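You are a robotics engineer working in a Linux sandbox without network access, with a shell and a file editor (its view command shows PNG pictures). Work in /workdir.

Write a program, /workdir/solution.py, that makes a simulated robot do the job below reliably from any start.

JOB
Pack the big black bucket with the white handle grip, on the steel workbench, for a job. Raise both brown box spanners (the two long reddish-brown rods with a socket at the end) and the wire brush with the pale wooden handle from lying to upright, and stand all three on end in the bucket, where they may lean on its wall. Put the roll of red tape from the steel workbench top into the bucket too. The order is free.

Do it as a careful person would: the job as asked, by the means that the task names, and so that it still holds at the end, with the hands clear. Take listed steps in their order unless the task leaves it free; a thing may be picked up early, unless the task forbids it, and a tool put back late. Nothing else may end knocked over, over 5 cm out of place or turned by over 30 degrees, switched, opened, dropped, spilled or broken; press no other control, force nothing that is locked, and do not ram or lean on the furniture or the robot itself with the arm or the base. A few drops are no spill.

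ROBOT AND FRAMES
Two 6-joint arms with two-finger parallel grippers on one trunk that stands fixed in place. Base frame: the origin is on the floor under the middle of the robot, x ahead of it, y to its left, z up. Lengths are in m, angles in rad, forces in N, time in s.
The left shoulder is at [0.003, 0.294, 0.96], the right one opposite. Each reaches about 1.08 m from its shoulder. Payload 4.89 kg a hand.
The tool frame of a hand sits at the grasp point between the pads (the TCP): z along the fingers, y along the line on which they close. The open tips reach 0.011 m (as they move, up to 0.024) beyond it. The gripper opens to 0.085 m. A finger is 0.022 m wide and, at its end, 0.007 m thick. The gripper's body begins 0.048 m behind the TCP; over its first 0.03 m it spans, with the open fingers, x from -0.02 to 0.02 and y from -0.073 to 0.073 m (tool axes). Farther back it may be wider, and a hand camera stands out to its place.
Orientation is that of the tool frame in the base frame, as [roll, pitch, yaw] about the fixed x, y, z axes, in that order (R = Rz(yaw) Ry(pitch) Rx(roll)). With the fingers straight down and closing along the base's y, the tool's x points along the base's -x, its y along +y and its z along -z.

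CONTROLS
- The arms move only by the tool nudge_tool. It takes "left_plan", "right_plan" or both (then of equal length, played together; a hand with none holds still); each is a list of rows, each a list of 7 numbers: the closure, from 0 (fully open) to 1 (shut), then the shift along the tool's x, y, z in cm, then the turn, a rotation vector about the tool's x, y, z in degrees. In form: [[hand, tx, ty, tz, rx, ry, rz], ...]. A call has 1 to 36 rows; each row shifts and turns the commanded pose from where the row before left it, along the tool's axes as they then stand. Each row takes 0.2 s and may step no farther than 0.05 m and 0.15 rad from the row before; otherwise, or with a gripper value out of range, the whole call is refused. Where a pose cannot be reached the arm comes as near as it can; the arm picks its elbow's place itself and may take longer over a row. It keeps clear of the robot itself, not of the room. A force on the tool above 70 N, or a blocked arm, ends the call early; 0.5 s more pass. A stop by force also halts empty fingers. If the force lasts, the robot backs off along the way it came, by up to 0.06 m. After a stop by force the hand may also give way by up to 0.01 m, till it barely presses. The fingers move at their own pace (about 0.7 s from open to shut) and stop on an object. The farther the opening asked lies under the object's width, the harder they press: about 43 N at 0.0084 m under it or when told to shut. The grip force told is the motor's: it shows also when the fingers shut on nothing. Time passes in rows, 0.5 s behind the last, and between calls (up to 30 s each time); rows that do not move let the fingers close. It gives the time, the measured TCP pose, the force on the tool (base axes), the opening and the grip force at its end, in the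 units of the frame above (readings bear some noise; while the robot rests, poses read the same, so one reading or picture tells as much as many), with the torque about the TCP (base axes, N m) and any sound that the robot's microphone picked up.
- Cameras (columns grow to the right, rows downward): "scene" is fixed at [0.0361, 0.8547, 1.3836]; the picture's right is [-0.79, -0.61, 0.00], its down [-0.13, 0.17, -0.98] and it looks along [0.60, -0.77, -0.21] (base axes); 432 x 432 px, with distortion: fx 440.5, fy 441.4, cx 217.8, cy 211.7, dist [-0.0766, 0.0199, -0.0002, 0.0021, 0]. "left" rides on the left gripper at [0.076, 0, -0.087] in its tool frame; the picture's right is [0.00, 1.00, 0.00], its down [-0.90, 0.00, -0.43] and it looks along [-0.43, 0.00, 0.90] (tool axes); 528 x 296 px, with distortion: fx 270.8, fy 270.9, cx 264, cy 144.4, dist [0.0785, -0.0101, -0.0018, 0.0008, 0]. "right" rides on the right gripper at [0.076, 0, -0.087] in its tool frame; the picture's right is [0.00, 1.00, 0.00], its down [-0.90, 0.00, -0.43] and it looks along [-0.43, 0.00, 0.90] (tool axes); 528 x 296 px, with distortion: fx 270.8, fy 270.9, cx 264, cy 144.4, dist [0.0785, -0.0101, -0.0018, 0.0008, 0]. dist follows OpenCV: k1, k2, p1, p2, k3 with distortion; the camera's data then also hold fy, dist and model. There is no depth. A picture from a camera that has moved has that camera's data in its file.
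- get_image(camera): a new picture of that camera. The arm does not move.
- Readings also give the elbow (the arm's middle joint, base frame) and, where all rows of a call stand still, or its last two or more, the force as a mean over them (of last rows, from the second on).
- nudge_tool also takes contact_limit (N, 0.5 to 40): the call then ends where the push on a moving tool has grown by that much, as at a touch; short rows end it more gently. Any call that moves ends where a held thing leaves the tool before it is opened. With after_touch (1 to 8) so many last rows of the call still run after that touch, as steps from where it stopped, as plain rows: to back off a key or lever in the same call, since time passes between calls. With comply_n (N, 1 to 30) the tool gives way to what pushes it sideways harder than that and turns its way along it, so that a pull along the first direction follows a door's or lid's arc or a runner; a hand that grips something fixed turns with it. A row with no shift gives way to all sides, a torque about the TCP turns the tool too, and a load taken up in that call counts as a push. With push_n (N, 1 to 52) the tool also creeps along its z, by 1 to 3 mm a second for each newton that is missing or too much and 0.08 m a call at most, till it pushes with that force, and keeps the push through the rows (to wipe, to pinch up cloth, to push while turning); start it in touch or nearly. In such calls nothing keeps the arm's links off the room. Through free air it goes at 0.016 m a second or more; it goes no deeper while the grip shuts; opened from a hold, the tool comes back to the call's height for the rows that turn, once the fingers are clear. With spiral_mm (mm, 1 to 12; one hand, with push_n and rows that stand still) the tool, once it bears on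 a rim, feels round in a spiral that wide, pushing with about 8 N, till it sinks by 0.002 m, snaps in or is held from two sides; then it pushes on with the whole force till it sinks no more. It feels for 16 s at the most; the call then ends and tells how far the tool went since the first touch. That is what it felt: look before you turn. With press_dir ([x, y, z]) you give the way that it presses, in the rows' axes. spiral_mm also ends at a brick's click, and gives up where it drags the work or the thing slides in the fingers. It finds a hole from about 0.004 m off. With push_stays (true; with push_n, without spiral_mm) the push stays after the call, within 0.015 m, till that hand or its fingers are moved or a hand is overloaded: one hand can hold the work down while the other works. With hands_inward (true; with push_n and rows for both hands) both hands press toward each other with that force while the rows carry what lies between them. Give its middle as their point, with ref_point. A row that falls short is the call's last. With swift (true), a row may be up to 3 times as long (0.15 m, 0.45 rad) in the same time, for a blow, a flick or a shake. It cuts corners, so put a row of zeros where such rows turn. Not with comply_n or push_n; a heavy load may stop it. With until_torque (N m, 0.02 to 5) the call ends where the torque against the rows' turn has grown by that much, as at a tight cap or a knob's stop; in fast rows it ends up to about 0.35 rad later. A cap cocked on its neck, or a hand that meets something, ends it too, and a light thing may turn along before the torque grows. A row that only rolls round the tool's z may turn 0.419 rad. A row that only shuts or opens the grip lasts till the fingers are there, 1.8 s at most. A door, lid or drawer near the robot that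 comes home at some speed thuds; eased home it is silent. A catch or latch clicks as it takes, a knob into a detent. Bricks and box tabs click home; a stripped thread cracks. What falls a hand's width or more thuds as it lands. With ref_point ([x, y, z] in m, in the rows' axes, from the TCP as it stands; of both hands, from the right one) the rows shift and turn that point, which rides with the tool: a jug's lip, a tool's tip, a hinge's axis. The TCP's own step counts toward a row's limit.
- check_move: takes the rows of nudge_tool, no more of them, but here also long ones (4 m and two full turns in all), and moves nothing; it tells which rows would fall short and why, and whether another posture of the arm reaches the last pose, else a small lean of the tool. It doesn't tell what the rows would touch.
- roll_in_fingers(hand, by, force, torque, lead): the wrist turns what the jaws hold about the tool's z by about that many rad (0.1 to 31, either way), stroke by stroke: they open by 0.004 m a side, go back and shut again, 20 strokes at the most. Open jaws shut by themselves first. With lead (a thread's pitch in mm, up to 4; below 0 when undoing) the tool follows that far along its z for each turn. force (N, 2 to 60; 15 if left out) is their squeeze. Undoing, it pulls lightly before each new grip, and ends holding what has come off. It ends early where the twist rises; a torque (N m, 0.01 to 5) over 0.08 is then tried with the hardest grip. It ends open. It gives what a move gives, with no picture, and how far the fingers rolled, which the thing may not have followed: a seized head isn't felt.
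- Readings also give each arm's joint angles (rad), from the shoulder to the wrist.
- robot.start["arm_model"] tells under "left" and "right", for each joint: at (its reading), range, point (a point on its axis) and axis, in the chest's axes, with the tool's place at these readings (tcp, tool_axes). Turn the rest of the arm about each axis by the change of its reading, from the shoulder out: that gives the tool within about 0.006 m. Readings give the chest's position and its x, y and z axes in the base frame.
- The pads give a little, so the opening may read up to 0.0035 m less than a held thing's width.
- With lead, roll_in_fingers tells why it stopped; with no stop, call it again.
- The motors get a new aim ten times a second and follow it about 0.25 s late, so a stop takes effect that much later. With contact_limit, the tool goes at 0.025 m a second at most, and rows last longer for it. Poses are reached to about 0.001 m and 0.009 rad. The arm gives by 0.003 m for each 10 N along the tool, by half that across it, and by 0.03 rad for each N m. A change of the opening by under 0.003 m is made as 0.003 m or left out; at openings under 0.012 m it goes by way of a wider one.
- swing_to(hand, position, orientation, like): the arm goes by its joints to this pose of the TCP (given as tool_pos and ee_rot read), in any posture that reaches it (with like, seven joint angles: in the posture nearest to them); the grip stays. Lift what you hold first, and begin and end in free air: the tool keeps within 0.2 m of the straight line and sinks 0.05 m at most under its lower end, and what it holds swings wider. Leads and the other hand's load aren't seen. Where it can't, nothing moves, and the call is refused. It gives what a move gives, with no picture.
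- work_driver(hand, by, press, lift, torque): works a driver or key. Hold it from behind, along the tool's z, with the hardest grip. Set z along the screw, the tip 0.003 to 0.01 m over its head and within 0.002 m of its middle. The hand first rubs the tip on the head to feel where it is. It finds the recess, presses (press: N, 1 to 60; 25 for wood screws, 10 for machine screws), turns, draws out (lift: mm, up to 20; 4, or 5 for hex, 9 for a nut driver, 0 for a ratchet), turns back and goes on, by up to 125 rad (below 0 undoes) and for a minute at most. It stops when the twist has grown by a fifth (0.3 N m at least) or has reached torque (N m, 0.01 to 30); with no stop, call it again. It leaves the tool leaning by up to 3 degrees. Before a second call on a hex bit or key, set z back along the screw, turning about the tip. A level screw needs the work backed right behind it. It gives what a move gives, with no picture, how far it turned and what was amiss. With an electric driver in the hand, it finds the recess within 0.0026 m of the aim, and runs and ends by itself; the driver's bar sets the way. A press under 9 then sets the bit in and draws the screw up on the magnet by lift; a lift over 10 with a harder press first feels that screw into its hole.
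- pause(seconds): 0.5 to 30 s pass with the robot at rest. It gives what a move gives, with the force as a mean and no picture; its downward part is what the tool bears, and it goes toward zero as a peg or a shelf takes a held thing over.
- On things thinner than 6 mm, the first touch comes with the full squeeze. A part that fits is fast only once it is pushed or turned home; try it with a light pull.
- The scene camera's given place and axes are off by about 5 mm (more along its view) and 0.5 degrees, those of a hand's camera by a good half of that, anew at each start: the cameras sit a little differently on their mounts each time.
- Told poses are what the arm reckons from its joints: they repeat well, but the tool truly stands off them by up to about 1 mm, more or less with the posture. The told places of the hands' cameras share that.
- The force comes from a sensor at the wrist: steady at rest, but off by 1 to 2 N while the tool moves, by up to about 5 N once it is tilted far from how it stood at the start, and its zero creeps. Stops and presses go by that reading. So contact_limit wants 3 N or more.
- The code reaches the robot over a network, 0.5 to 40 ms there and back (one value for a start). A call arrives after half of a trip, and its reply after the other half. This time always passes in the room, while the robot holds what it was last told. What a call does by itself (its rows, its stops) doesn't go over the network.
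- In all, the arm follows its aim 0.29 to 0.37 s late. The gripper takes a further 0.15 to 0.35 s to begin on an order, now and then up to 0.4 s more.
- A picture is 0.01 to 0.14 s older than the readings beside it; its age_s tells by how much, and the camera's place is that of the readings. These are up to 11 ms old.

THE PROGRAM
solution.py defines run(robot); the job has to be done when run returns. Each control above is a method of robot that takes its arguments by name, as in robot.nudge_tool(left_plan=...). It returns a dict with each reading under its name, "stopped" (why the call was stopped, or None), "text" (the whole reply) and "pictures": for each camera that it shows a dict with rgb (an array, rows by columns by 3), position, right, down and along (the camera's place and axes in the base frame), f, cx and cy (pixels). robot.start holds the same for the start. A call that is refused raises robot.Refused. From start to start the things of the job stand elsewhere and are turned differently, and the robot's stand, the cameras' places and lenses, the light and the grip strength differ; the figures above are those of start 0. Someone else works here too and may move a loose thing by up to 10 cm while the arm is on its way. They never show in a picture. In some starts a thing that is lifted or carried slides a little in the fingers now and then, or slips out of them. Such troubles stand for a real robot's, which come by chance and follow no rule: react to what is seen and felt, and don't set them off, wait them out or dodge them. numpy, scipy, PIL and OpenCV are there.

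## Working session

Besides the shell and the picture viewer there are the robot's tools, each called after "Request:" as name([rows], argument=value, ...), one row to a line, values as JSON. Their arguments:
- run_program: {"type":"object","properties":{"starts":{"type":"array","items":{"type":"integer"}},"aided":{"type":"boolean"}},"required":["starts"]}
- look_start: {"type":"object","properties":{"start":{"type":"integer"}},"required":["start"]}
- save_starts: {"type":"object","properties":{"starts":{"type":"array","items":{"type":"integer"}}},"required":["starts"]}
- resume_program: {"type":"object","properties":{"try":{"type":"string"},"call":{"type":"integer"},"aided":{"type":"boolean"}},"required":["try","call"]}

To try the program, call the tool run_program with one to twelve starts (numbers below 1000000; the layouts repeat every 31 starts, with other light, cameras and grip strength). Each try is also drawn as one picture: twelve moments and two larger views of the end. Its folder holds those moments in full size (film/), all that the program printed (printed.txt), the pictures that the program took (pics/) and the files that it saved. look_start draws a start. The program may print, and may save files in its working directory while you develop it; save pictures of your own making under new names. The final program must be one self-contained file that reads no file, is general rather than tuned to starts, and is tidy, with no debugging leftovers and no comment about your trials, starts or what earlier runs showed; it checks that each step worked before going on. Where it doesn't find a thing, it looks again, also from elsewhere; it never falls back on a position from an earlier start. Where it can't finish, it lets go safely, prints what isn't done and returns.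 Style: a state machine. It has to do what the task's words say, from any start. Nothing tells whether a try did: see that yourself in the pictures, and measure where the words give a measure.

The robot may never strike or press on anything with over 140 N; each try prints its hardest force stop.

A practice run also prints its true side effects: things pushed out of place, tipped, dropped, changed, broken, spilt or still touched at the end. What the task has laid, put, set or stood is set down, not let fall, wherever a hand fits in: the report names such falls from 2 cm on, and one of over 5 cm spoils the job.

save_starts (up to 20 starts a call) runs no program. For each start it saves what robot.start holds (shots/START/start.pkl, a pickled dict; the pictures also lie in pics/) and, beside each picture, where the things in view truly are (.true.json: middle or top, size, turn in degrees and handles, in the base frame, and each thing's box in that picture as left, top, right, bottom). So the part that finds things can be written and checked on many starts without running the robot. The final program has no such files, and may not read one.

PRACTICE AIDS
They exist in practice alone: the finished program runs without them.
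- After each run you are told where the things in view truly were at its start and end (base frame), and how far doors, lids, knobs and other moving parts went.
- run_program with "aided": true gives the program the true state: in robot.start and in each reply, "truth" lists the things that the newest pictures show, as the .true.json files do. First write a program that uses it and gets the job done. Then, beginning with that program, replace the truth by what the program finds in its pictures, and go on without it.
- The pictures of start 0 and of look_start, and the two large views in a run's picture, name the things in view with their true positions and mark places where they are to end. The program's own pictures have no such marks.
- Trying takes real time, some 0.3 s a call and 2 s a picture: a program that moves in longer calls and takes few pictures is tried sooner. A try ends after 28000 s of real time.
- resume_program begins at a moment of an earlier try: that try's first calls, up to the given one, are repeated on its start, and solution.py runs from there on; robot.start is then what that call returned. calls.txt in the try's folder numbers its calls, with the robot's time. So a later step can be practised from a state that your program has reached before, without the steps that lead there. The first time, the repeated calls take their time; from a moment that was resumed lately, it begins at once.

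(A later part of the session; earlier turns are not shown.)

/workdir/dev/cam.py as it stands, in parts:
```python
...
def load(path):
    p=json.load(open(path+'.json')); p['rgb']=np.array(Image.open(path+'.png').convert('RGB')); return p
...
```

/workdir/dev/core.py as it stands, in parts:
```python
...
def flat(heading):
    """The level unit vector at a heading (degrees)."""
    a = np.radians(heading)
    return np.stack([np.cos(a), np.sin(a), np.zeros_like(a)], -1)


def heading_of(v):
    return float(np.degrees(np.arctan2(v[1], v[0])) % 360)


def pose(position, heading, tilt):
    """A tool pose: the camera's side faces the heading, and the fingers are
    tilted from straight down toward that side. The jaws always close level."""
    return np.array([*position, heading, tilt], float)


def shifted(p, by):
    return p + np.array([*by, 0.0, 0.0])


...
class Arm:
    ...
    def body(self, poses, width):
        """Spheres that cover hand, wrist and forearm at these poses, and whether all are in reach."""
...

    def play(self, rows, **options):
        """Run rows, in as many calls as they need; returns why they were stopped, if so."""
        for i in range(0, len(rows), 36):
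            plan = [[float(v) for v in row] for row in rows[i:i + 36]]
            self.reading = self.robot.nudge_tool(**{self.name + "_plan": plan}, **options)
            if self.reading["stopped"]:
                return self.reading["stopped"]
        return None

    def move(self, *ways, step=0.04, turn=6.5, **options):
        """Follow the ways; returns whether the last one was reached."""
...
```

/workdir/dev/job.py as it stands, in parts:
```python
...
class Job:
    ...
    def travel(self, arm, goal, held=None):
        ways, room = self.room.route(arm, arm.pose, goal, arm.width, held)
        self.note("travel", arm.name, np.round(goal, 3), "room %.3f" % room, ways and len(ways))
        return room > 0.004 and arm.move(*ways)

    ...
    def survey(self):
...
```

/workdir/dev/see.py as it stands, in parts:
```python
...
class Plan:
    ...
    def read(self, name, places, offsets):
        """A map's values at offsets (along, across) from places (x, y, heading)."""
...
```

```bash
cd /workdir; cat dev/job.py; cat dev/log.py; cat dev/build.sh; head -c 5000 runs/007_start0/printed.txt
```

```text
WANTED = {"tape": 1, "brush": 1, "spanner": 2}
PARKED = {"left": pose([0.42, 0.45, 1.38], 180, 0), "right": pose([0.36, -0.56, 1.3], 180, 0)}
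SIDES = {"brush": [15], "spanner": [85, -55]}


class Job:
    """The state machine: each state is a method that returns the next one."""

    def __init__(self, robot):
        self.left, self.right = Arm(robot, "left"), Arm(robot, "right")
        self.room = None
        self.front = None
        self.things = []
        self.packed = []
        self.grasp = self.target = None
        self.setbacks = 0

    def run(self):
        state = self.locate_bucket
        while state and self.setbacks < 8:
            self.note(state.__name__)
            state = state()

    def note(self, *words):
        pass

    def setback(self, why, state):
        print("Setback:", why)
        self.setbacks += 1
        return state

    def travel(self, arm, goal, held=None):
        ways, room = self.room.route(arm, arm.pose, goal, arm.width, held)
        self.note("travel", arm.name, np.round(goal, 3), "room %.3f" % room, ways and len(ways))
        return room > 0.004 and arm.move(*ways)

    def park(self, arm):
        if np.linalg.norm(arm.pose[:3] - PARKED[arm.name][:3]) > 0.02:
            self.travel(arm, PARKED[arm.name])

    def missing(self):
        return {kind: count - self.packed.count(kind) for kind, count in WANTED.items() if count > self.packed.count(kind)}

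    def holds(self, grasp):
        low, high = grasp.shape["width"]
        return low < grasp.arm.width < high

    def locate_bucket(self):
        self.left.move(pose([0.58, 0.36, 1.38], 180, 8))
        centre, plain = find_bucket(self.left.look(), np.array([0.7, 0.36]), 0.25)
        self.room = Room(centre)
        self.front = centre[0] - FLOOR_RADIUS
        self.note("bucket", centre, plain)
        return self.survey

    def view_bucket(self):
        self.travel(self.left, pose([self.room.bucket[0] - 0.12, self.room.bucket[1], 1.38], 180, 10))
        view = self.left.look()
        centre, plain = find_bucket(view, self.room.bucket, 0.13)
        self.note("bucket", centre, plain)
        self.room.bucket = centre
        return view

    def survey(self):
        self.park(self.left)
        bucket, views = self.room.bucket, []
        for y in (-0.8, -0.56, -0.33):
            self.travel(self.right, pose([self.front + 0.05, bucket[1] + y, 1.24], 180, 6))
            views.append(self.right.look())
        low, high = [self.front - 0.05, bucket[1] - 1.15], [self.front + 0.42, bucket[1] + 0.1]
        self.things = []
        for kind, count in self.missing().items():
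            self.things += find(kind, views, low, high, self.front)[:count]
        self.clutter = Clutter(views, low, high, self.front)
        self.note("things", ["%s %.0f s%.2f" % (t, t.heading, t.score) for t in self.things])
        return self.choose

    def choose(self):
        order = list(WANTED)
        things = sorted(self.things, key=lambda t: (order.index(t.kind), t.centre[0]))
        if "tape" in self.missing():
            things = [t for t in things if t.kind == "tape"]
        for thing in things:
            if self.plan_pack(thing) or self.plan_relay(thing):
                return self.take
        return self.setback("nothing in reach", self.survey)

    def merit(self, grasp, free):
        """Room for the arm and for the fingers, and a liking for an upright hand."""
        frame = axes_of(grasp.pose)
        fingers = [grasp.pose[:3] + frame @ [0, s * (grasp.shape["gap"] / 2 + y), z]
                   for s in (-1, 1) for y, z in ((0.006, 0.015), (0.02, -0.025))]
        return min(grasp.room, 0.05) + min(free(np.array(fingers)).min(), 0.025) - 2e-4 * abs(grasp.pose[4]) - 2e-5 * abs(grasp.pose[3] - 180)

    def free_of(self, thing):
        return self.clutter.without(thing, [t for t in self.things if t is not thing])

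    def plan_pack(self, thing):
        free = self.free_of(thing)
        grasps = self.room.grasps(self.left, thing, True)
        if not grasps:
            return False
        self.grasp, self.target = max(grasps, key=lambda g: self.merit(g, free)), None
        return True

    def spots(self, thing, free):
        """Places on the bench for a thing, the freest first."""
        headings = [0] if thing.kind == "tape" else (235, 250, 265, 90, 105, 120)
        rated = []
        for x in self.front + np.arange(0.04, 0.18, 0.015):
            for y in self.room.bucket[1] - np.arange(0.22, 0.8, 0.03):
                for heading in headings:
                    spot = Thing(thing.kind, (x, y), heading)
                    line = spot.line()
                    gap = min(free(line).min() - SHAPES[thing.kind]["radius"], free(spot.centre) - 0.035)
                    inside = line[:, 0].min() - self.front - SHAPES[thing.kind]["radius"]
                    apart = min([t.distance(line).min() for t in self.things if t is not thing]
                                + [bucket_distance(line, self.room.bucket).min() - 0.015])
                    if inside > 0.008 and apart > 0.03:
                        rated.append((min(gap, 0.025) + 0.3 * min(x - self.front, 0.09), spot))
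        return sorted(rated, key=lambda r: -r[0])

    def plan_relay(self, thing):
        free = self.free_of(thing)
        grasps = sorted(self.room.grasps(self.right, thing, False), key=lambda g: -self.merit(g, free))
        best = (-1.0, None, None)
        for rating, spot in self.spots(thing, free) if grasps else ():
            if rating + 0.05 < best[0] + 0.003:
                break
            if thing.kind == "tape":
                takes = [Grasp(self.left, spot, h, TAPE_TILT, 0.0).choose_approach(self.room) for h in (210, 240)]
            else:
                takes = [Grasp(self.left, spot, (spot.heading + 180) % 360, ROD_TILT, SHAPES[spot.kind]["hold"]).choose_approach(self.room)]
            rating += min(max(g.room for g in takes), 0.05)
            if rating <= best[0] or max(g.room for g in takes) < 0.025 or not self.has_slack(spot):
                continue
            for grasp in grasps[:6]:
                target = self.laying(grasp, spot)
                if target:
                    best = (rating, grasp, target)
                    break
        self.grasp, self.target = best[1:]
        self.note("relay rating %.3f" % best[0], self.target and (str(self.target.thing), self.target.thing.heading, np.round(self.target.pose, 3)))
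        return self.grasp is not None

    def has_slack(self, spot):
        """Whether the left hand still gets at a thing that ends up a little farther away."""
        farther = spot.centre + 0.012 * flat(heading_of(spot.centre - self.left.base))
        return bool(self.room.grasps(self.left, Thing(spot.kind, farther, spot.heading), True))

    def laying(self, grasp, spot):
        """The grasp as it will be with the thing lying at the spot, if the arm can do that."""
        turned = grasp.pose[3] + spot.heading - grasp.thing.heading
        headings = {"tape": [grasp.pose[3], 180, 150, 210], "brush": [turned % 360],
                    "spanner": sorted([turned % 360, (turned + 180) % 360], key=lambda h: abs(h - grasp.pose[3]))}[spot.kind]
        for heading in headings:
            target = Grasp(grasp.arm, spot, heading, grasp.pose[4], 0.0).choose_approach(self.room)
            if target.room > 0.025:
                return target
        return None

    def refind(self, arm, thing):
        """Where the hand's camera now sees the thing, or None."""
        found = find(thing.kind, [arm.look()], thing.centre - 0.13, thing.centre + 0.13, self.front)
        found.sort(key=lambda t: np.linalg.norm(t.centre - thing.centre) - 0.15 * t.score)
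        self.note("refind", ["%s %.0f s%.2f" % (t, t.heading, t.score) for t in found])
        return found[0] if found else None

    def take(self):
        grasp = self.grasp
        arm, thing = grasp.arm, grasp.thing
        self.park(self.right if arm is self.left else self.left)
        if arm is self.left:
            self.view_bucket()
        arm.open_to(grasp.shape["gap"])
        if not self.travel(arm, grasp.over):
            return self.setback("could not get over the %s" % thing, self.survey)
        for stage in ("over", "near"):
            if stage == "near":
                arm.move(grasp.near)
            seen = self.refind(arm, thing)
            period = 360 if thing.kind == "brush" and stage == "over" else 180
            turn = 0.0 if not seen or thing.kind == "tape" else (seen.heading - thing.heading + period / 2) % period - period / 2
            if not seen or np.linalg.norm(seen.centre - thing.centre) > 0.02 or abs(turn) > 8:
                arm.move(grasp.over)
                return self.setback("the %s has moved" % thing, self.survey)
            thing.centre, thing.heading = seen.centre, thing.heading + turn
            grasp = Grasp(arm, thing, grasp.pose[3] + turn, grasp.pose[4], grasp.hold).choose_approach(self.room)
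        self.grasp = grasp
        arm.move(shifted(grasp.pose, 0.04 * UP))
        arm.move(grasp.pose, step=0.01, contact_limit=5)
        self.note("down", np.round(arm.pose - grasp.pose, 4), arm.stopped)
        if arm.pose[2] - grasp.pose[2] > 0.006:
            arm.move(grasp.near, grasp.over)
            return self.setback("the fingers met something at the %s" % thing, self.survey)
        arm.open_to(0)
        self.note("width", arm.width)
        if self.holds(grasp):
            arm.move(shifted(grasp.pose, 0.035 * UP), grasp.near, step=0.02)
            self.note("lifted", arm.width, arm.stopped, arm.reading[arm.name + "_wrist_force"], arm.reading[arm.name + "_moment"])
        if not self.holds(grasp):
            arm.open_to(grasp.shape["gap"])
            arm.move(grasp.near, grasp.over)
            return self.setback("no hold of the %s" % thing, self.survey)
        return self.lay_down if self.target else self.pack

    def lost(self):
        return self.setback("the %s left the fingers" % self.grasp.thing.kind, self.survey)

    def lay_down(self):
        grasp, target, arm = self.grasp, self.target, self.grasp.arm
        arm.move(grasp.over)
        if self.holds(grasp):
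            self.travel(arm, target.over, grasp)
        if self.holds(grasp):
            arm.move(target.near, shifted(target.pose, 0.04 * UP))
        if self.holds(grasp):
            self.peek(grasp)
            arm.move(shifted(target.pose, -0.008 * UP), step=0.01, contact_limit=7)
        self.note("laid", np.round(arm.pose - target.pose, 4), arm.stopped, arm.width)
        held = self.holds(grasp)
        arm.open_to(grasp.shape["gap"])
        arm.move(shifted(arm.pose, 0.04 * UP), target.near, target.over)
        if not held:
            return self.lost()
        thing = self.refind(arm, target.thing)
        if thing:
            self.things[self.things.index(grasp.thing)] = thing
        if not thing or not self.plan_pack(thing):
            return self.setback("the %s is not where it was laid" % target.thing, self.survey)
        return self.take

    def peek(self, grasp):
        pass

    def pack(self):
        grasp, arm, kind = self.grasp, self.left, self.grasp.thing.kind
        arm.move(grasp.over)
        if kind == "tape":
            ways, room = self.room.tape_way(grasp)
        else:
            side = SIDES[kind][self.packed.count(kind)]
            ways, room = self.room.rod_way(grasp, side)
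        self.note("way", np.round(ways[-1], 3), "room %.3f" % room)
        if self.holds(grasp):
            self.peek(grasp)
            self.travel(arm, ways[0], grasp)
        if not self.holds(grasp):
            return self.lost()
        self.peek(grasp)
        arm.move(ways[1])
        arm.move(*ways[2:], shifted(ways[-1], -0.015 * UP), step=0.01, contact_limit=4)
        self.note("set", np.round(arm.pose - ways[-1], 4), arm.stopped, arm.width, arm.reading["left_wrist_force"])
        self.peek(grasp)
        arm.open_to(0.072 if kind == "tape" else grasp.shape["gap"])
        self.peek(grasp)
        if kind == "tape":
            arm.move(ways[1], ways[0])
        else:
            frame = axes_of(arm.pose)
            foot = arm.position + frame @ grasp.foot - self.room.bucket
            self.room.standing.append((foot, foot - frame @ grasp.to_foot * grasp.shape["length"]))
            back = shifted(arm.pose, -0.07 * frame[:, 2])
            arm.move(back, step=0.015)
            arm.move(shifted(back, -0.13 * frame[:, 2] * [0.4, 0.4, 1.3]))
        self.packed.append(kind)
        self.view_bucket()
        return self.survey if self.missing() else self.finish

    def finish(self):
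        self.park(self.left)
        self.park(self.right)
        return None


def run(robot):
    Job(robot).run()


import pickle as _pk, traceback as _tb
np.set_printoptions(suppress=True, precision=4, linewidth=200)
_K={'box spanner':'spanner','wire brush':'brush','insulating tape':'tape','bucket':'bucket'}
class _Spy:
    def __init__(s,r): s._r=r; s.n=0; s.t=0; s.truth=[]; s.shots=[]; s.last=r.start; s.known={}
    def __getattr__(s,k):
        v=getattr(s._r,k)
        if k in('start','Refused') or not callable(v): return v
        def f(**kw):
            o=v(**kw); s.n+=1; s.t=o.get('time',s.t)
            if 'time' in o: s.last=o
            if o.get('stopped') and 'contact_limit' not in kw: print('   !! call',s.n,'t',s.t,'stopped:',o['stopped'])
            snd=[l for l in o.get('text','').split('\n') if 'sound' in l or 'heard' in l or 'thud' in l]
            if snd: print('   ~~ call',s.n,snd)
            if k=='get_image':
                s.truth=[t for t in o.get('truth') or [] if t['name'] in _K]
                c=kw['camera']
                if c!='scene': s.shots.append(dict(n=s.n,cam=c,pic=o['pictures'][c],pos=np.array(s.last[c+'_tool_pos']),axes=Rotation.from_euler('xyz',s.last[c+'_ee_rot']).as_matrix(),width=s.last[c+'_gripper_width'],truth=s.truth,state=s.state))
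                for t in s.truth:
                    key=(tuple(t['centre']),t['yaw'],t['tilt'])
                    old=s.known.setdefault(t['name'],[])
                    if not any(np.abs(np.array(key[0])-o_[0]).max()<0.003 and abs(key[2]-o_[2])<2 for o_ in old):
                        old.append(key); print('      T',s.n,_K[t['name']],t['centre'],'yaw',t['yaw'],'tilt',t['tilt'],t['foot_top_z'])
            return o
        return f
class DevJob(Job):
    def __init__(s,robot): s.spy=_Spy(robot); s.spy.state=''; Job.__init__(s,s.spy); s.aided='truth' in robot.start
    def note(s,*w):
        if len(w)==1: s.spy.state=w[0]
        print('[%d %.0fs]'%(s.spy.n,s.spy.t),*w)
    def peek(s,g):
        if not s.aided: return
        g.arm.look(); a=g.arm
        for t in s.spy.truth:
            if _K[t['name']]==g.thing.kind:
                d=(np.array(t['centre'])-a.position)@a.axes-g.centre
                if np.linalg.norm(d)<0.12: print('      in hand off',np.round(d*1000),'along %.0f'%(1000*d@g.to_foot),'tilt',t['tilt'],'expected %.0f'%abs(a.pose[4]-g.pose[4]))
def run(robot):
    j=DevJob(robot)
    try: j.run()
    except Exception: _tb.print_exc(); print(_tb.format_exc())
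    _pk.dump(j.spy.shots,open('shots.pkl','wb'))
cd /workdir; cat dev/core.py dev/plan.py dev/see.py dev/job.py > solution.py; [ "$1" = final ] || cat dev/log.py >> solution.py; python3 -m py_compile solution.py
[0 0s] locate_bucket
      T 2 spanner [0.853, -0.445, 0.865] yaw -89.0 tilt 0 [0.849, 0.881]
      T 2 bucket [0.76, 0.36, 0.982] yaw -90.0 tilt 0 [0.85, 1.115]
      T 2 spanner [0.86, -0.085, 0.865] yaw -90.0 tilt 0 [0.849, 0.881]
      T 2 brush [0.718, -0.137, 0.87] yaw -75.0 tilt 0 [0.85, 0.89]
      T 2 tape [0.756, 0.062, 0.859] yaw 81.0 tilt 0 [0.85, 0.869]
[2 2s] bucket [0.7599 0.3559 0.    ] 0.4935443341360672
[2 2s] survey
[2 2s] travel left [  0.42   0.45   1.38 180.     0.  ] room -1.000 None
[2 2s] travel right [  0.71   -0.444   1.24  180.      6.   ] room 0.475 1
[4 6s] travel right [  0.71   -0.204   1.24  180.      6.   ] room 0.370 1
[6 9s] travel right [  0.71    0.026   1.24  180.      6.   ] room -1.000 None
[7 9s] things ['tape at (0.756, 0.061) 1 s0.68', 'brush at (0.715, -0.138) 105 s0.85', 'spanner at (0.852, -0.446) 91 s0.82', 'spanner at (0.860, -0.085) 90 s0.82']
[7 9s] choose
[7 9s] relay rating 0.100 ('tape at (0.775, -0.014)', 0, array([  0.775,  -0.014,   0.876, 180.   ,   0.   ]))
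[7 9s] take
[7 9s] travel left [  0.42   0.45   1.38 180.     0.  ] room -1.000 None
[8 11s] travel right [  0.723   0.038   1.066 180.      0.   ] room 0.087 1
[10 13s] refind ['tape at (0.755, 0.062) 360 s0.75']
[12 15s] refind ['tape at (0.756, 0.061) 3 s0.75']
[14 18s] down [ 0.0004  0.0002 -0.0005  0.034  -0.1146] None
[15 20s] width 0.0604
[16 22s] lifted 0.0604 None [0.5, -0.3, -0.6] [0.05, 0.07, -0.04]
[16 22s] lay_down
[17 23s] travel right [  0.775  -0.014   1.066 180.      0.   ] room 0.093 1
      T 20 tape [0.775, -0.015, 0.9] yaw 82.0 tilt 0 [0.89, 0.91]
      in hand off [-0. -0. -0.] along -0 tilt 0 expected 0
[21 28s] laid [ 0.0003 -0.      0.      0.034   0.    ] stopped in row 5 (right hand): the force on the tool changed by as much as was asked; the commanded pose now lies on the row's line, as far along as the tool got 0.0604
      T 24 tape [0.775, -0.014, 0.859] yaw 82.0 tilt 0 [0.85, 0.869]
[24 32s] refind ['tape at (0.774, -0.016) 357 s0.78']
[24 32s] take
[24 32s] travel right [  0.36  -0.56   1.3  180.     0.  ] room 0.138 1
[25 36s] travel left [  0.64    0.356   1.38  180.     10.   ] room -1.000 None
[26 36s] bucket [0.7626 0.3582 0.    ] 0.4770579145016137
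[27 38s] travel left [  0.774  -0.016   1.066 240.    -14.   ] room -1.000 None
Setback: could not get over the tape at (0.774, -0.016)
[27 38s] survey
[27 38s] travel left [  0.42   0.45   1.38 180.     0.  ] room -1.000 None
[27 38s] travel right [  0.71   -0.442   1.24  180.      6.   ] room 0.595 1
[29 41s] travel right [  0.71   -0.202   1.24  180.      6.   ] room 0.372 1
[31 43s] travel right [  0.71    0.028   1.24  180.      6.   ] room -1.000 None
[32 43s] things ['tape at (0.776, -0.013) 357 s0.70', 'brush at (0.715, -0.137) 105 s0.85', 'spanner at (0.852, -0.446) 91 s0.83', 'spanner at (0.860, -0.084) 90 s0.79']
[32 43s] choose
[32 43s] take
[32 43s] travel right [  0.36  -0.56   1.3  180.     0.  ] room 0.372 1
[33 47s] travel left [  0.643   0.358   1.38  180.     10.   ] room -1.000 None
[34 47s] bucket [0.7627 0.3579 0.    ] 0.4490750476960372
[35 48s] travel left [  0.776  -0.013   1.066 225.    -14.   ] room -1.000 None
Setback: could not get over the tape at (0.776, -0.013)
[35 48s] survey
[35 48s] travel left [  0.42   0.45   1.38 180.     0.  ] room -1.000 None
[35 48s] travel right [  0.71   -0.442   1.24  180.      6.   ] room 0.595 1
[37 51s] travel right [  0.71   -0.202   1.24  180.      6.   ] room 0.372 1
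[39 54s] travel right [  0.71    0.028   1.24  180.      6.   ] room -1.000 None
[40 54s] things ['tape at (0.776, -0.014) 357 s0.70', 'brush at (0.715, -0.137) 105 s0.85', 'spanner at (0.852, -0.447) 91 s0.83', 'spanner at (0.860, -0.084) 90 s0.80']
[40 54s] choose
[40 54s] take
[40 54s] travel right [  0.36  -0.56   1.3  180.     0.  ] room 0.372 1
[41 58s] travel left [  0.643   0.358   1.38  180.     10.   ] room -1.000 None
[42 58s] bucket [0.7628 0.3583 0.    ] 0.42789461723663386
[43 59s] travel left [  0.776  -0.014   1.066 225.    -14.   ] room -1.000 None
Setback: could not get over the tape at (0.776, -0.014)
[43 59s] survey
[43 59s] travel left [  0.42   0.45   1.38 180.     0.  ] room -1.000 None
[43 59s] travel right [  0.71   -0.442   1.24  180.      6.   ] room 0.595 1
[45 62s] travel right [  0.71   -0.202   1.24  180.      6.   ] room 0.372 1
[47 64s] travel right [  0.71    0.028   1.24  180.      6.   ] room -1.000 None
[48 64s] things ['tape at (0.776, -0.013) 0 s0.70', 'brush at (0.715, -0.137) 105 s0.85', 'spanner at (0.852, -0.446) 91 s0.83', 'spanner at (0.860, -0.084) 90 s0.80']
[48 64s] choose
[48 64s] take
[48 64s] travel right [  0.36  -0.56   1.3  180.     0.  ] room 0.372 1
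[49 68s] travel left [  0.643   0.358   1.38  180.     10.   ] room -1.000 None
[50 68s] bucket [0.7629 0.358  0.    ] 0.4335876404874438
[51 69s] travel left [  0.776  -0.013   1.066 225.    -14.   ] room -1.000 None
Setback: could not get over the tape at (0.776, -0.013)
[51 69s] sur
```

```bash
cd /workdir; cat dev/e3.py dev/t2.py dev/t4.py dev/t6.py dev/cam.py; ls runs; python3 - <<'E'
import pickle,numpy as np,glob
for f in sorted(glob.glob('runs/006_start*/survey.pkl'))[:2]:
    for s in pickle.load(open(f,'rb')): print(s['tag'],np.round(s['pos'],3),np.round(s['axes'][:,2],2),np.round(s['pic']['position'],3))
E
```

```text
def run(robot):
    import pickle; out=[]
    L=Arm(robot,'left'); R=Arm(robot,'right')
    def shot(a,tag):
        p=a.look(); out.append(dict(tag=tag,pic=p,pos=a.position,axes=a.axes,width=a.width,truth=a.last.get('truth')))
    L.move(pose([0.58,0.36,1.38],180,8)); shot(L,'bucket')
    R.move(pose([0.64,-0.42,1.25],180,6)); shot(R,'right')
    L.move(pose([0.40,0.45,1.38],180,0))
    R.move(pose([0.64,-0.18,1.25],180,6)); shot(R,'mid')
    R.move(pose([0.62,0.04,1.25],180,6)); shot(R,'left')
    pickle.dump(out,open('survey.pkl','wb'))
import pickle,itertools,json,time
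exec(open('dev/core.py').read());exec(open('dev/plan.py').read())
class Rb: start=pickle.load(open('shots/1/start.pkl','rb'))
L=Arm(Rb,'left');Rr=Arm(Rb,'right')
def truth(s):
    T={}
    for c in ['scene','left','right']:
        for t in json.load(open(f'shots/{s}/pics/000_{c}.true.json'))['things']: T[(t['name'],tuple(t['centre']))]=t
    K={'box spanner':'spanner','wire brush':'brush','insulating tape':'tape'}
    return np.array([t['centre'][:2]+[0] for t in T.values() if t['name']=='bucket'][0]),[Thing(K[t['name']],t['centre'],t['yaw']+(180 if t['name']=='wire brush' else 0)) for t in T.values() if t['name'] in K]
if __name__=='__main__':
  for s in range(31):
    B,th=truth(s); room=Room(B); o='%d '%s
    for t in sorted(th,key=lambda t:(t.kind,t.centre[1])):
        g=room.grasps(L,t,True); r=room.grasps(Rr,t,False)
        o+='| %s L%d(%s) R%d '%(t.kind,len(g),','.join('%d:%.0f'%(x.pose[3],x.room*1000) for x in sorted(g,key=lambda x:-x.room)[:2]),len(r))
        if s<2 and t.kind=='tape' and g:
            t0=time.time(); w,c=room.tape_way(g[0]); print(w[-1]-[*B,0,0],c,time.time()-t0)
    print(o)
import pickle,glob,time
for f in ('core','plan','see'): exec(open(f'dev/{f}.py').read())
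K={'box spanner':'spanner','wire brush':'brush','insulating tape':'tape'}
V=lambda o:View(o['pic'],o['pos'],o['axes'],o['width'])
def cmp(th,truth):
    c=[t for t in truth if K.get(t['name'])==th.kind]
    if not c: return '%s FALSE %.2f'%(th,th.score)
    t=min(c,key=lambda t:np.linalg.norm(t['centre'][:2]-th.centre[:2]))
    d=(th.centre[:2]-t['centre'][:2])*1000; m=360 if th.kind=='brush' else 180
    a=(th.heading-t['yaw']+m/2)%m-m/2
    return '%s %+.0f %+.0f %s s%.2f'%(th.kind[:2],d[0],d[1],'' if th.kind=='tape' else '%+.1f°'%a,th.score)
if __name__=='__main__':
  for f in sorted(glob.glob('runs/006_start*/survey.pkl')):
    o=pickle.load(open(f,'rb')); truth=sum([x['truth'] for x in o],[])
    Bt=np.array([t['centre'] for t in truth if t['name']=='bucket'][0])
    t0=time.time(); B,sc=find_bucket(V(o[0]),np.array([0.7,0.36]),0.25); t1=time.time()
    s='%s B %+.0f %+.0f s%.2f |'%(f[14:16],*(1000*(B-Bt)[:2]),sc)
    views=[V(x) for x in o[1:]]
    for k in ('tape','brush','spanner'):
        s+=' | '+'; '.join(cmp(t,truth) for t in find(k,views,[B[0]-.15,B[1]-1.15],[B[0]+.3,B[1]],B[0]-.1,0.3))
    print(s,'%.1f %.1f'%(t1-t0,time.time()-t1))
import sys;sys.path.insert(0,'dev')
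from t4 import *
exec(open('dev/job.py').read())
from PIL import Image
ims=[]
for f in sorted(glob.glob('runs/006_start*/survey.pkl')):
    class Rb: start=pickle.load(open('shots/1/start.pkl','rb'))
    o=pickle.load(open(f,'rb')); j=Job(Rb)
    B,_=find_bucket(V(o[0]),np.array([0.7,0.36]),0.25); j.room=Room(B); j.front=B[0]-.1
    views=[V(x) for x in o[1:]]
    low, high = [j.front - 0.05, B[1] - 1.15], [j.front + 0.42, B[1] + 0.1]
    for k,c in WANTED.items(): j.things+=find(k,views,low,high,j.front)[:c]
    j.clutter=Clutter(views,low,high,j.front)
    im=np.repeat(j.clutter.bare[...,None]*200,3,2).astype(np.uint8)
    s=f[14:16]
    for t in sorted(j.things,key=lambda t:(list(WANTED).index(t.kind),t.centre[0])):
        t0=time.time()
        if j.plan_pack(t): s+=' | %s direct %.0f'%(t.kind,j.grasp.room*1000)
        elif j.plan_relay(t):
            sp=j.target.thing; s+=' | %s g(%d,%d,%.0f)->(%.2f,%.2f,%d) %.1fs'%(t.kind[:2],*j.grasp.pose[3:],j.grasp.room*1000,*(sp.centre-B)[:2],sp.heading,time.time()-t0)
            c=((sp.line()[[0,-1],:2]-low)/.003).astype(int); cv2.line(im,tuple(map(int,c[0,::-1])),tuple(map(int,c[1,::-1])),(255,0,0),3)
        else: s+=' | %s NONE'%t.kind
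        j.clutter.bare|=t.distance(j.clutter.points)<0.022; j.things.remove(t)
    print(s); ims.append(im)
Image.fromarray(np.vstack([np.hstack([cv2.resize(x,ims[0].shape[1::-1]) for x in ims[i:i+3]]) for i in (0,3,6,9)])).save('v/a.png')
import numpy as np, cv2, json
from PIL import Image
def project(p,P):
    d=np.asarray(P,float)-np.array(p['position'])
    z=d@np.array(p['along']); x=d@np.array(p['right'])/z; y=d@np.array(p['down'])/z
    k1,k2,p1,p2,k3=p['dist']; r2=x*x+y*y; s=1+k1*r2+k2*r2*r2
    return np.stack([p['cx']+p['f']*(x*s+2*p1*x*y+p2*(r2+2*x*x)),p['cy']+p['fy']*(y*s+p1*(r2+2*y*y)+2*p2*x*y)],-1)
def load(path):
    p=json.load(open(path+'.json')); p['rgb']=np.array(Image.open(path+'.png').convert('RGB')); return p
def plane(p,o,a,b,ra,rb,res,grid=0.02,gain=1):
    A=np.arange(ra[0],ra[1],res);B=np.arange(rb[0],rb[1],res)
    P=np.array(o)+A[None,:,None]*np.array(a)+B[:,None,None]*np.array(b)
    uv=project(p,P).astype(np.float32)
    im=cv2.remap(p['rgb'],uv[...,0],uv[...,1],cv2.INTER_CUBIC)
    im=(255*(im/255.)**(1/gain)).astype(np.uint8)
    if grid:
        for v in np.arange(np.ceil(ra[0]/grid)*grid,ra[1],grid):
            i=int((v-ra[0])/res); im[::3,min(i,im.shape[1]-1)]=(0,255,0); cv2.putText(im,'%d'%round(v*100),(i+2,12),0,0.4,(255,255,0))
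        for v in np.arange(np.ceil(rb[0]/grid)*grid,rb[1],grid):
            i=int((v-rb[0])/res); im[min(i,im.shape[0]-1),::3]=(0,255,0); cv2.putText(im,'%d'%round(v*100),(2,i-2),0,0.4,(255,255,0))
    return im
002_start1
004_start1
005_start1
006_start0
006_start10
006_start12
006_start14
006_start17
006_start2
006_start23
006_start27
006_start29
006_start3
006_start5
006_start9
007_start0
bucket [0.58  0.361 1.38 ] [-0.14 -0.   -0.99] [0.516 0.361 1.477]
right [ 0.64 -0.42  1.25] [-0.1   0.   -0.99] [ 0.573 -0.421  1.344]
mid [ 0.64 -0.18  1.25] [-0.1  -0.   -0.99] [ 0.574 -0.18   1.344]
left [0.623 0.008 1.249] [-0.1   0.   -0.99] [0.556 0.006 1.344]
bucket [0.579 0.36  1.381] [-0.14 -0.   -0.99] [0.516 0.36  1.478]
right [ 0.64 -0.42  1.25] [-0.1   0.   -0.99] [ 0.573 -0.421  1.344]
mid [ 0.641 -0.179  1.25 ] [-0.11  0.   -0.99] [ 0.575 -0.179  1.344]
left [0.621 0.009 1.249] [-0.1   0.   -0.99] [0.554 0.008 1.343]
```

```bash
cd /workdir; python3 - <<'E'
import re
s=open('dev/core.py').read()
s=s.replace('''    def play(self, rows''','''    def within_reach(self, p):
        """The pose, drawn in toward the arm's base as far as is needed to reach it with ease."""
        inward = 0.01 * flat(heading_of(self.base - p[:3]))
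        for steps in range(30):
            if self.body(shifted(p, (steps - 1) * inward)[None], 0)[2]:
                break
        return shifted(p, steps * inward)

    def play(self, rows''')
open('dev/core.py','w').write(s)
s=open('dev/job.py').read()
s=s.replace("self.left.move(pose([0.58, 0.36, 1.38], 180, 8))","self.left.move(self.left.within_reach(pose([0.58, 0.36, 1.37], 180, 8)))")
s=s.replace("self.travel(self.left, pose([self.room.bucket[0] - 0.12, self.room.bucket[1], 1.38], 180, 10))","self.travel(self.left, self.left.within_reach(pose([self.room.bucket[0] - 0.11, self.room.bucket[1], 1.32], 180, 8)))")
s=s.replace("self.travel(self.right, pose([self.front + 0.05, bucket[1] + y, 1.24], 180, 6))","self.travel(self.right, self.right.within_reach(pose([self.front + 0.05, bucket[1] + y, 1.24], 180, 6)))")
s=s.replace("pose([0.42, 0.45, 1.38], 180, 0)","pose([0.42, 0.45, 1.36], 180, 0)")
open('dev/job.py','w').write(s)
E
sh dev/build.sh
```

```text
(no output)
```

Request:
run_program(starts=[0], aided=true)

```text
start 0: the program ran to its end; ended at 213 s after 147 calls; force stops 0; side effects: none; picture: runs/008_start0/film.png
truly, at the start (base frame, m): box spanner middle [0.853, -0.445, 0.865], turned -89.0 degrees; bucket middle [0.76, 0.36, 0.982], turned -90.0 degrees; box spanner middle [0.86, -0.085, 0.865], turned -90.0 degrees; wire brush middle [0.718, -0.137, 0.87], turned -75.0 degrees; insulating tape middle [0.756, 0.062, 0.859], turned 81.0 degrees; bucket handle middle [0.627, 0.36, 1.088], turned to 93.0 degrees (shut 93.0, open -93.0)
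truly, at the end (base frame, m): box spanner middle [0.853, -0.445, 0.865], turned -89.0 degrees; bucket middle [0.76, 0.36, 0.982], turned -90.0 degrees; box spanner middle [0.86, -0.085, 0.865], turned -90.0 degrees; wire brush middle [0.718, -0.137, 0.87], turned -75.0 degrees; insulating tape middle [0.719, 0.34, 0.863], turned -4.0 degrees; brass nipple middle [0.95, -0.12, 0.88], turned -90.0 degrees; ball valve lever middle [0.967, -0.008, 0.904], turned to 0.0 degrees (shut 0.0, open 90.0); industrial plug middle [0.956, -0.235, 0.878], turned -80.0 degrees; bucket handle middle [0.627, 0.36, 1.088], turned to 93.0 degrees (shut 93.0, open -93.0); ball valve middle [0.96, 0.04, 0.87], turned -82.0 degrees; cable gland middle [1.05, -0.22, 0.872], turned -90.0 degrees; tapping saddle middle [1.084, -0.059, 0.915], turned -10.0 degrees; right workbench drawer middle [0.877, -0.22, 0.705], slid to 0.0 (shut 0.0, open 0.36); channel rail middle [0.96, -0.41, 0.87], turned -82.0 degrees; fuse middle [1.06, -0.33, 0.87], turned -30.0 degrees
truly, parts that move: bucket handle turns from 93 (shut) to -93 (open) degrees: 93 at the start, 93 to 93 on the way, 93 at the end; bench vice jaw slides from 0 (shut) to 80 (open) mm: 60 at the start, 60 to 60 on the way, 60 at the end; ball valve lever turns from 0 (shut) to 90 (open) degrees: 0 at the start, 0 to 0 on the way, 0 at the end; right workbench drawer slides from 0 (shut) to 360 (open) mm: 0 at the start, 0 to 0 on the way, 0 at the end; left workbench drawer slides from 0 (shut) to 360 (open) mm: 0 at the start, 0 to 0 on the way, 0 at the end; carton flap turns from -90 (shut) to 172 (open) degrees: 115.6 at the start, 115.6 to 115.6 on the way, 115.6 at the end
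.239 1
[108 161s] refind ['brush at (0.719, -0.136) 104 s0.84']
[110 162s] refind ['brush at (0.729, -0.178) 105 s0.95']
Setback: the brush at (0.719, -0.136) has moved
[111 163s] survey
[111 163s] travel right [  0.71   -0.444   1.24  180.      6.   ] room 0.247 1
[113 168s] travel right [  0.7    -0.208   1.24  180.      6.   ] room 0.385 1
[115 170s] travel right [  0.619  -0.037   1.24  180.      6.   ] room 0.250 1
[117 171s] things ['brush at (0.715, -0.136) 105 s0.84', 'spanner at (0.852, -0.445) 91 s0.80', 'spanner at (0.860, -0.084) 90 s0.77']
[117 171s] choose
[117 171s] relay rating 0.102 ('brush at (0.760, 0.076)', 250, array([ 0.76 ,  0.076,  0.891, 70.   , 20.   ]))
[117 171s] take
[118 173s] travel right [  0.715  -0.136   1.081 284.6    20.   ] room 0.240 1
[120 177s] refind ['brush at (0.718, -0.136) 105 s0.83']
[122 178s] refind ['brush at (0.729, -0.179) 105 s0.94']
Setback: the brush at (0.718, -0.136) has moved
[123 180s] survey
[123 180s] travel right [  0.71   -0.444   1.24  180.      6.   ] room 0.248 1
[125 184s] travel right [  0.7    -0.208   1.24  180.      6.   ] room 0.385 1
[127 186s] travel right [  0.619  -0.037   1.24  180.      6.   ] room 0.250 1
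[129 187s] things ['brush at (0.716, -0.135) 104 s0.85', 'spanner at (0.851, -0.447) 91 s0.79', 'spanner at (0.859, -0.084) 90 s0.77']
[129 187s] choose
[129 187s] relay rating 0.102 ('brush at (0.760, 0.076)', 250, array([ 0.76 ,  0.076,  0.891, 70.   , 20.   ]))
[129 187s] take
[130 189s] travel right [  0.716  -0.135   1.081 284.2    20.   ] room 0.239 1
[132 193s] refind ['brush at (0.718, -0.137) 105 s0.83']
[134 194s] refind ['brush at (0.729, -0.179) 105 s0.95']
Setback: the brush at (0.718, -0.137) has moved
[135 196s] survey
[135 196s] travel right [  0.71   -0.444   1.24  180.      6.   ] room 0.248 1
[137 200s] travel right [  0.7    -0.208   1.24  180.      6.   ] room 0.385 1
[139 202s] travel right [  0.619  -0.037   1.24  180.      6.   ] room 0.250 1
[141 204s] things ['brush at (0.715, -0.136) 105 s0.85', 'spanner at (0.852, -0.446) 91 s0.81', 'spanner at (0.860, -0.082) 90 s0.75']
[141 204s] choose
[141 204s] relay rating 0.102 ('brush at (0.760, 0.076)', 250, array([ 0.76 ,  0.076,  0.891, 70.   , 20.   ]))
[141 204s] take
[142 205s] travel right [  0.715  -0.136   1.081 284.6    20.   ] room 0.240 1
[144 210s] refind ['brush at (0.719, -0.137) 104 s0.83']
[146 212s] refind ['brush at (0.729, -0.179) 105 s0.94']
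Setback: the brush at (0.719, -0.137) has moved
```

```bash
cd /workdir; head -c 3800 runs/008_start0/printed.txt; ls runs/008_start0 runs/008_start0/film
```

```text
[0 0s] locate_bucket
      T 2 spanner [0.853, -0.445, 0.865] yaw -89.0 tilt 0 [0.849, 0.881]
      T 2 bucket [0.76, 0.36, 0.982] yaw -90.0 tilt 0 [0.85, 1.115]
      T 2 spanner [0.86, -0.085, 0.865] yaw -90.0 tilt 0 [0.849, 0.881]
      T 2 brush [0.718, -0.137, 0.87] yaw -75.0 tilt 0 [0.85, 0.89]
      T 2 tape [0.756, 0.062, 0.859] yaw 81.0 tilt 0 [0.85, 0.869]
[2 2s] bucket [0.7599 0.3559 0.    ] 0.4959415185117029
[2 2s] survey
[2 2s] travel left [  0.42   0.45   1.36 180.     0.  ] room 0.246 1
[3 5s] travel right [  0.71   -0.444   1.24  180.      6.   ] room 0.475 1
[5 8s] travel right [  0.7    -0.207   1.24  180.      6.   ] room 0.374 1
[7 10s] travel right [  0.619  -0.036   1.24  180.      6.   ] room 0.243 1
[9 12s] things ['tape at (0.757, 0.062) 359 s0.70', 'brush at (0.716, -0.135) 104 s0.84', 'spanner at (0.852, -0.446) 91 s0.81', 'spanner at (0.860, -0.083) 90 s0.77']
[9 12s] choose
[9 12s] relay rating 0.098 ('tape at (0.775, -0.014)', 0, array([  0.775,  -0.014,   0.876, 180.   ,   0.   ]))
[9 12s] take
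[10 14s] travel right [  0.724   0.04    1.066 180.      0.   ] room 0.086 1
[12 16s] refind ['tape at (0.758, 0.061) 355 s0.75']
[14 17s] refind ['tape at (0.756, 0.061) 1 s0.77']
[16 21s] down [ 0.0002  0.0004 -0.0006  0.2065 -0.1719] None
[17 23s] width 0.0604
[18 25s] lifted 0.0596 None [0.1, 0.1, -0.6] [-0.04, 0.02, -0.05]
[18 25s] lay_down
[19 26s] travel right [  0.775  -0.014   1.066 180.      0.   ] room 0.095 1
      T 22 tape [0.775, -0.015, 0.9] yaw 84.0 tilt 0 [0.89, 0.909]
      in hand off [-0.  0.  0.] along -0 tilt 0 expected 0
[23 31s] laid [ 0.0001  0.0003 -0.0001  0.0913  0.    ] stopped in row 5 (right hand): the force on the tool changed by as much as was asked; the commanded pose now lies on the row's line, as far along as the tool got 0.0596
      T 26 tape [0.775, -0.013, 0.859] yaw 84.0 tilt 0 [0.85, 0.869]
[26 34s] refind ['tape at (0.774, -0.014) 0 s0.78']
[26 34s] take
[26 34s] travel right [  0.36  -0.56   1.3  180.     0.  ] room 0.138 1
[27 39s] travel left [  0.64    0.357   1.32  180.      8.   ] room 0.192 1
[29 42s] bucket [0.7539 0.3518 0.    ] 0.37919471849048103
[30 45s] travel left [  0.774  -0.014   1.066 240.    -14.   ] room 0.054 1
[32 48s] refind ['tape at (0.780, -0.013) 357 s0.74']
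[34 49s] refind ['tape at (0.779, -0.014) 360 s0.69']
[36 53s] down [-0.      0.0003  0.0002 -0.2989 -0.0948] None
[37 55s] width 0.0624
[38 56s] lifted 0.0624 None [0.6, 0.5, -1.2] [-0.02, 0.07, 0.0]
[38 56s] pack
[39 58s] way [  0.732   0.332   0.892 150.     20.   ] room 0.005
      T 40 tape [0.744, 0.005, 1.049] yaw 84.0 tilt 0 [1.04, 1.059]
      in hand off [ 2. -1. -0.] along 2 tilt 0 expected 0
[40 58s] travel left [  0.714   0.332   1.195 150.     20.   ] room 0.041 3
      T 42 tape [0.704, 0.337, 1.183] yaw 4.0 tilt 34 [1.153, 1.213]
      in hand off [ 2. -0. -0.] along 2 tilt 34 expected 34
[44 70s] set [ 0.0007 -0.0001  0.0012 -0.0681 -0.5767] stopped in row 12 (left hand): the force on the tool changed by as much as was asked; the commanded pose now lies on the row's line, as far along as the tool got 0.062 [0.0, 0.3, -0.3]
      T 45 tape [0.723, 0.337, 0.88] yaw 3.0 tilt 28 [0.853, 0.907]
      in hand off [ 2. -1. -0.] along 2 tilt 28 expected 33
      T 47 tape [0.719, 0.34, 0.864] yaw -4.0 tilt 0 [0.854, 0.873]
      in hand off [-0.  1. 17.] along -4 tilt 0 expected 33
[48 74s] travel left [  0.644   0.352   1.32  180.      8.   ] room 0.074 1
[50 75s] bucket [0.7522 0.3555 0.    ] 0.3637468074759511
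[50 75s] survey
[50 75s] travel left [  0.42   0.45   1.36 180.     0.  ] room 0.189 1
[51 78s] travel right [  0.71   -0.444   1.24  180.      6.   ] room 0.594 1
[53 81s] travel right [  0.7    -0.208   1.24  180.      6.   ] room 0.375 1
[55 83s] travel right [  0.runs/008_start0:
calls.txt
film
film.png
pics
printed.txt
shots.pkl
solution.py

runs/008_start0/film:
00_0s.png
01_17s.png
02_28s.png
03_48s.png
04_70s.png
05_81s.png
06_100s.png
07_113s.png
08_134s.png
09_162s.png
10_184s.png
11_213s.png
```

View /workdir/runs/008_start0/film.png

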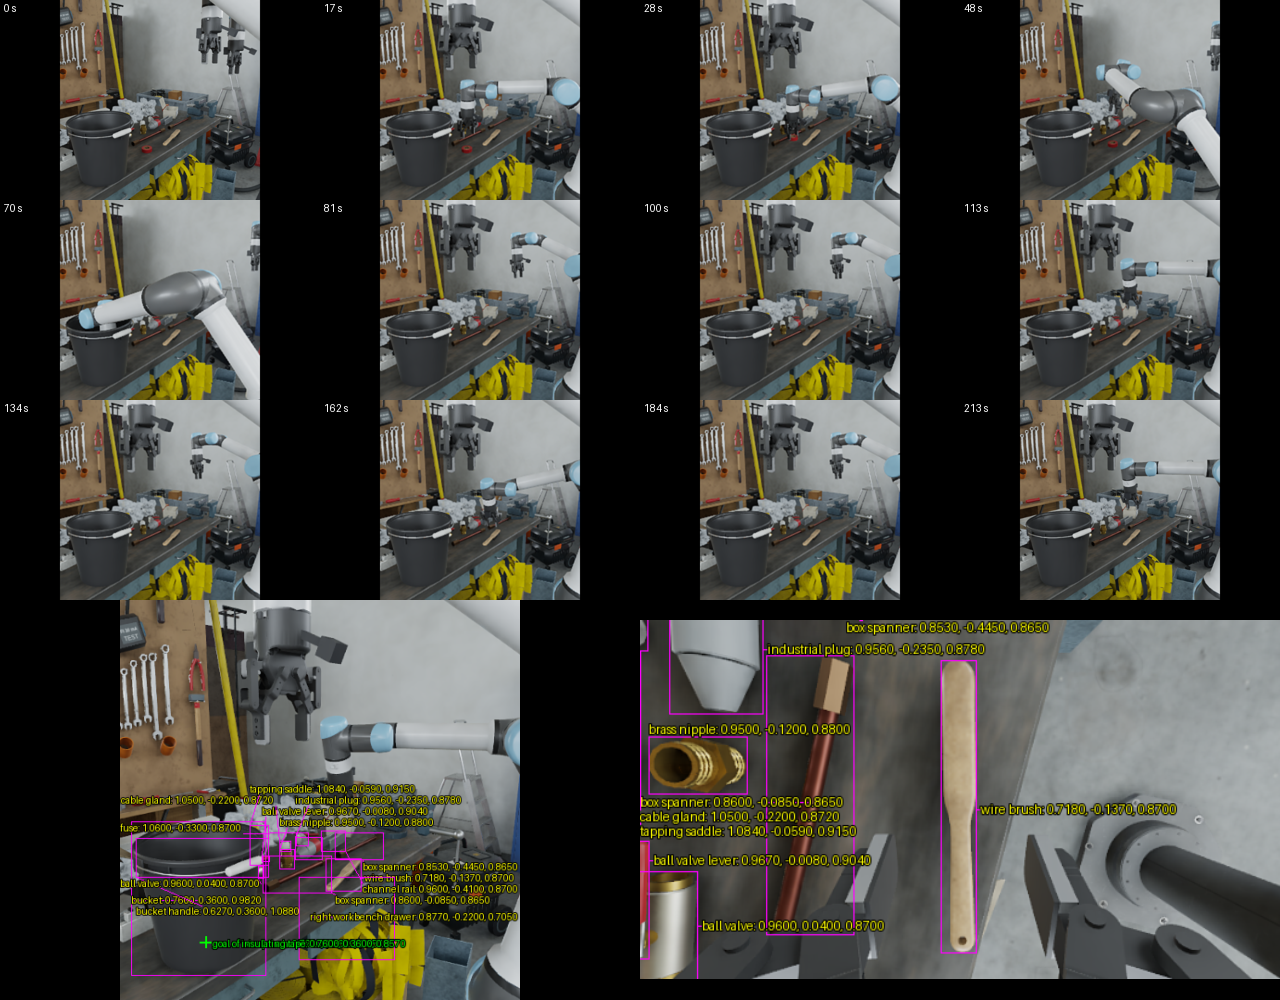

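```bash
cd /workdir; cat > dev/show.py <<'E'
import sys,pickle,numpy as np,cv2
from PIL import Image
# show.py run n n n ...   (picture call numbers) ; g=gamma
run=sys.argv[1]; S=pickle.load(open(f'runs/{run}/shots.pkl','rb'))
args=sys.argv[2:]; g=[float(a[2:]) for a in args if a.startswith('g=')]; g=g[0] if g else 1
ns=[int(a) for a in args if '=' not in a]
if not ns: print([(s['n'],s['cam'][0],s['state']) for s in S]); sys.exit()
ims=[]
for n in ns:
    s=min(S,key=lambda s:abs(s['n']-n)); im=(255*(np.array(s['pic']['rgb'])/255.)**(1/g)).astype(np.uint8).copy()
    cv2.putText(im,'%d %s %s'%(s['n'],s['cam'],s['state']),(3,14),0,0.45,(0,255,0)); ims.append(im)
w=2 if len(ims)<=4 else 3
while len(ims)%w: ims.append(ims[0]*0)
Image.fromarray(np.vstack([np.hstack(ims[i:i+w]) for i in range(0,len(ims),w)])).save('v/a.png')
E
python3 dev/show.py 008_start0 2 29 50 32 34 40 45 47 110 g=1.4
```

```text
(no output)
```

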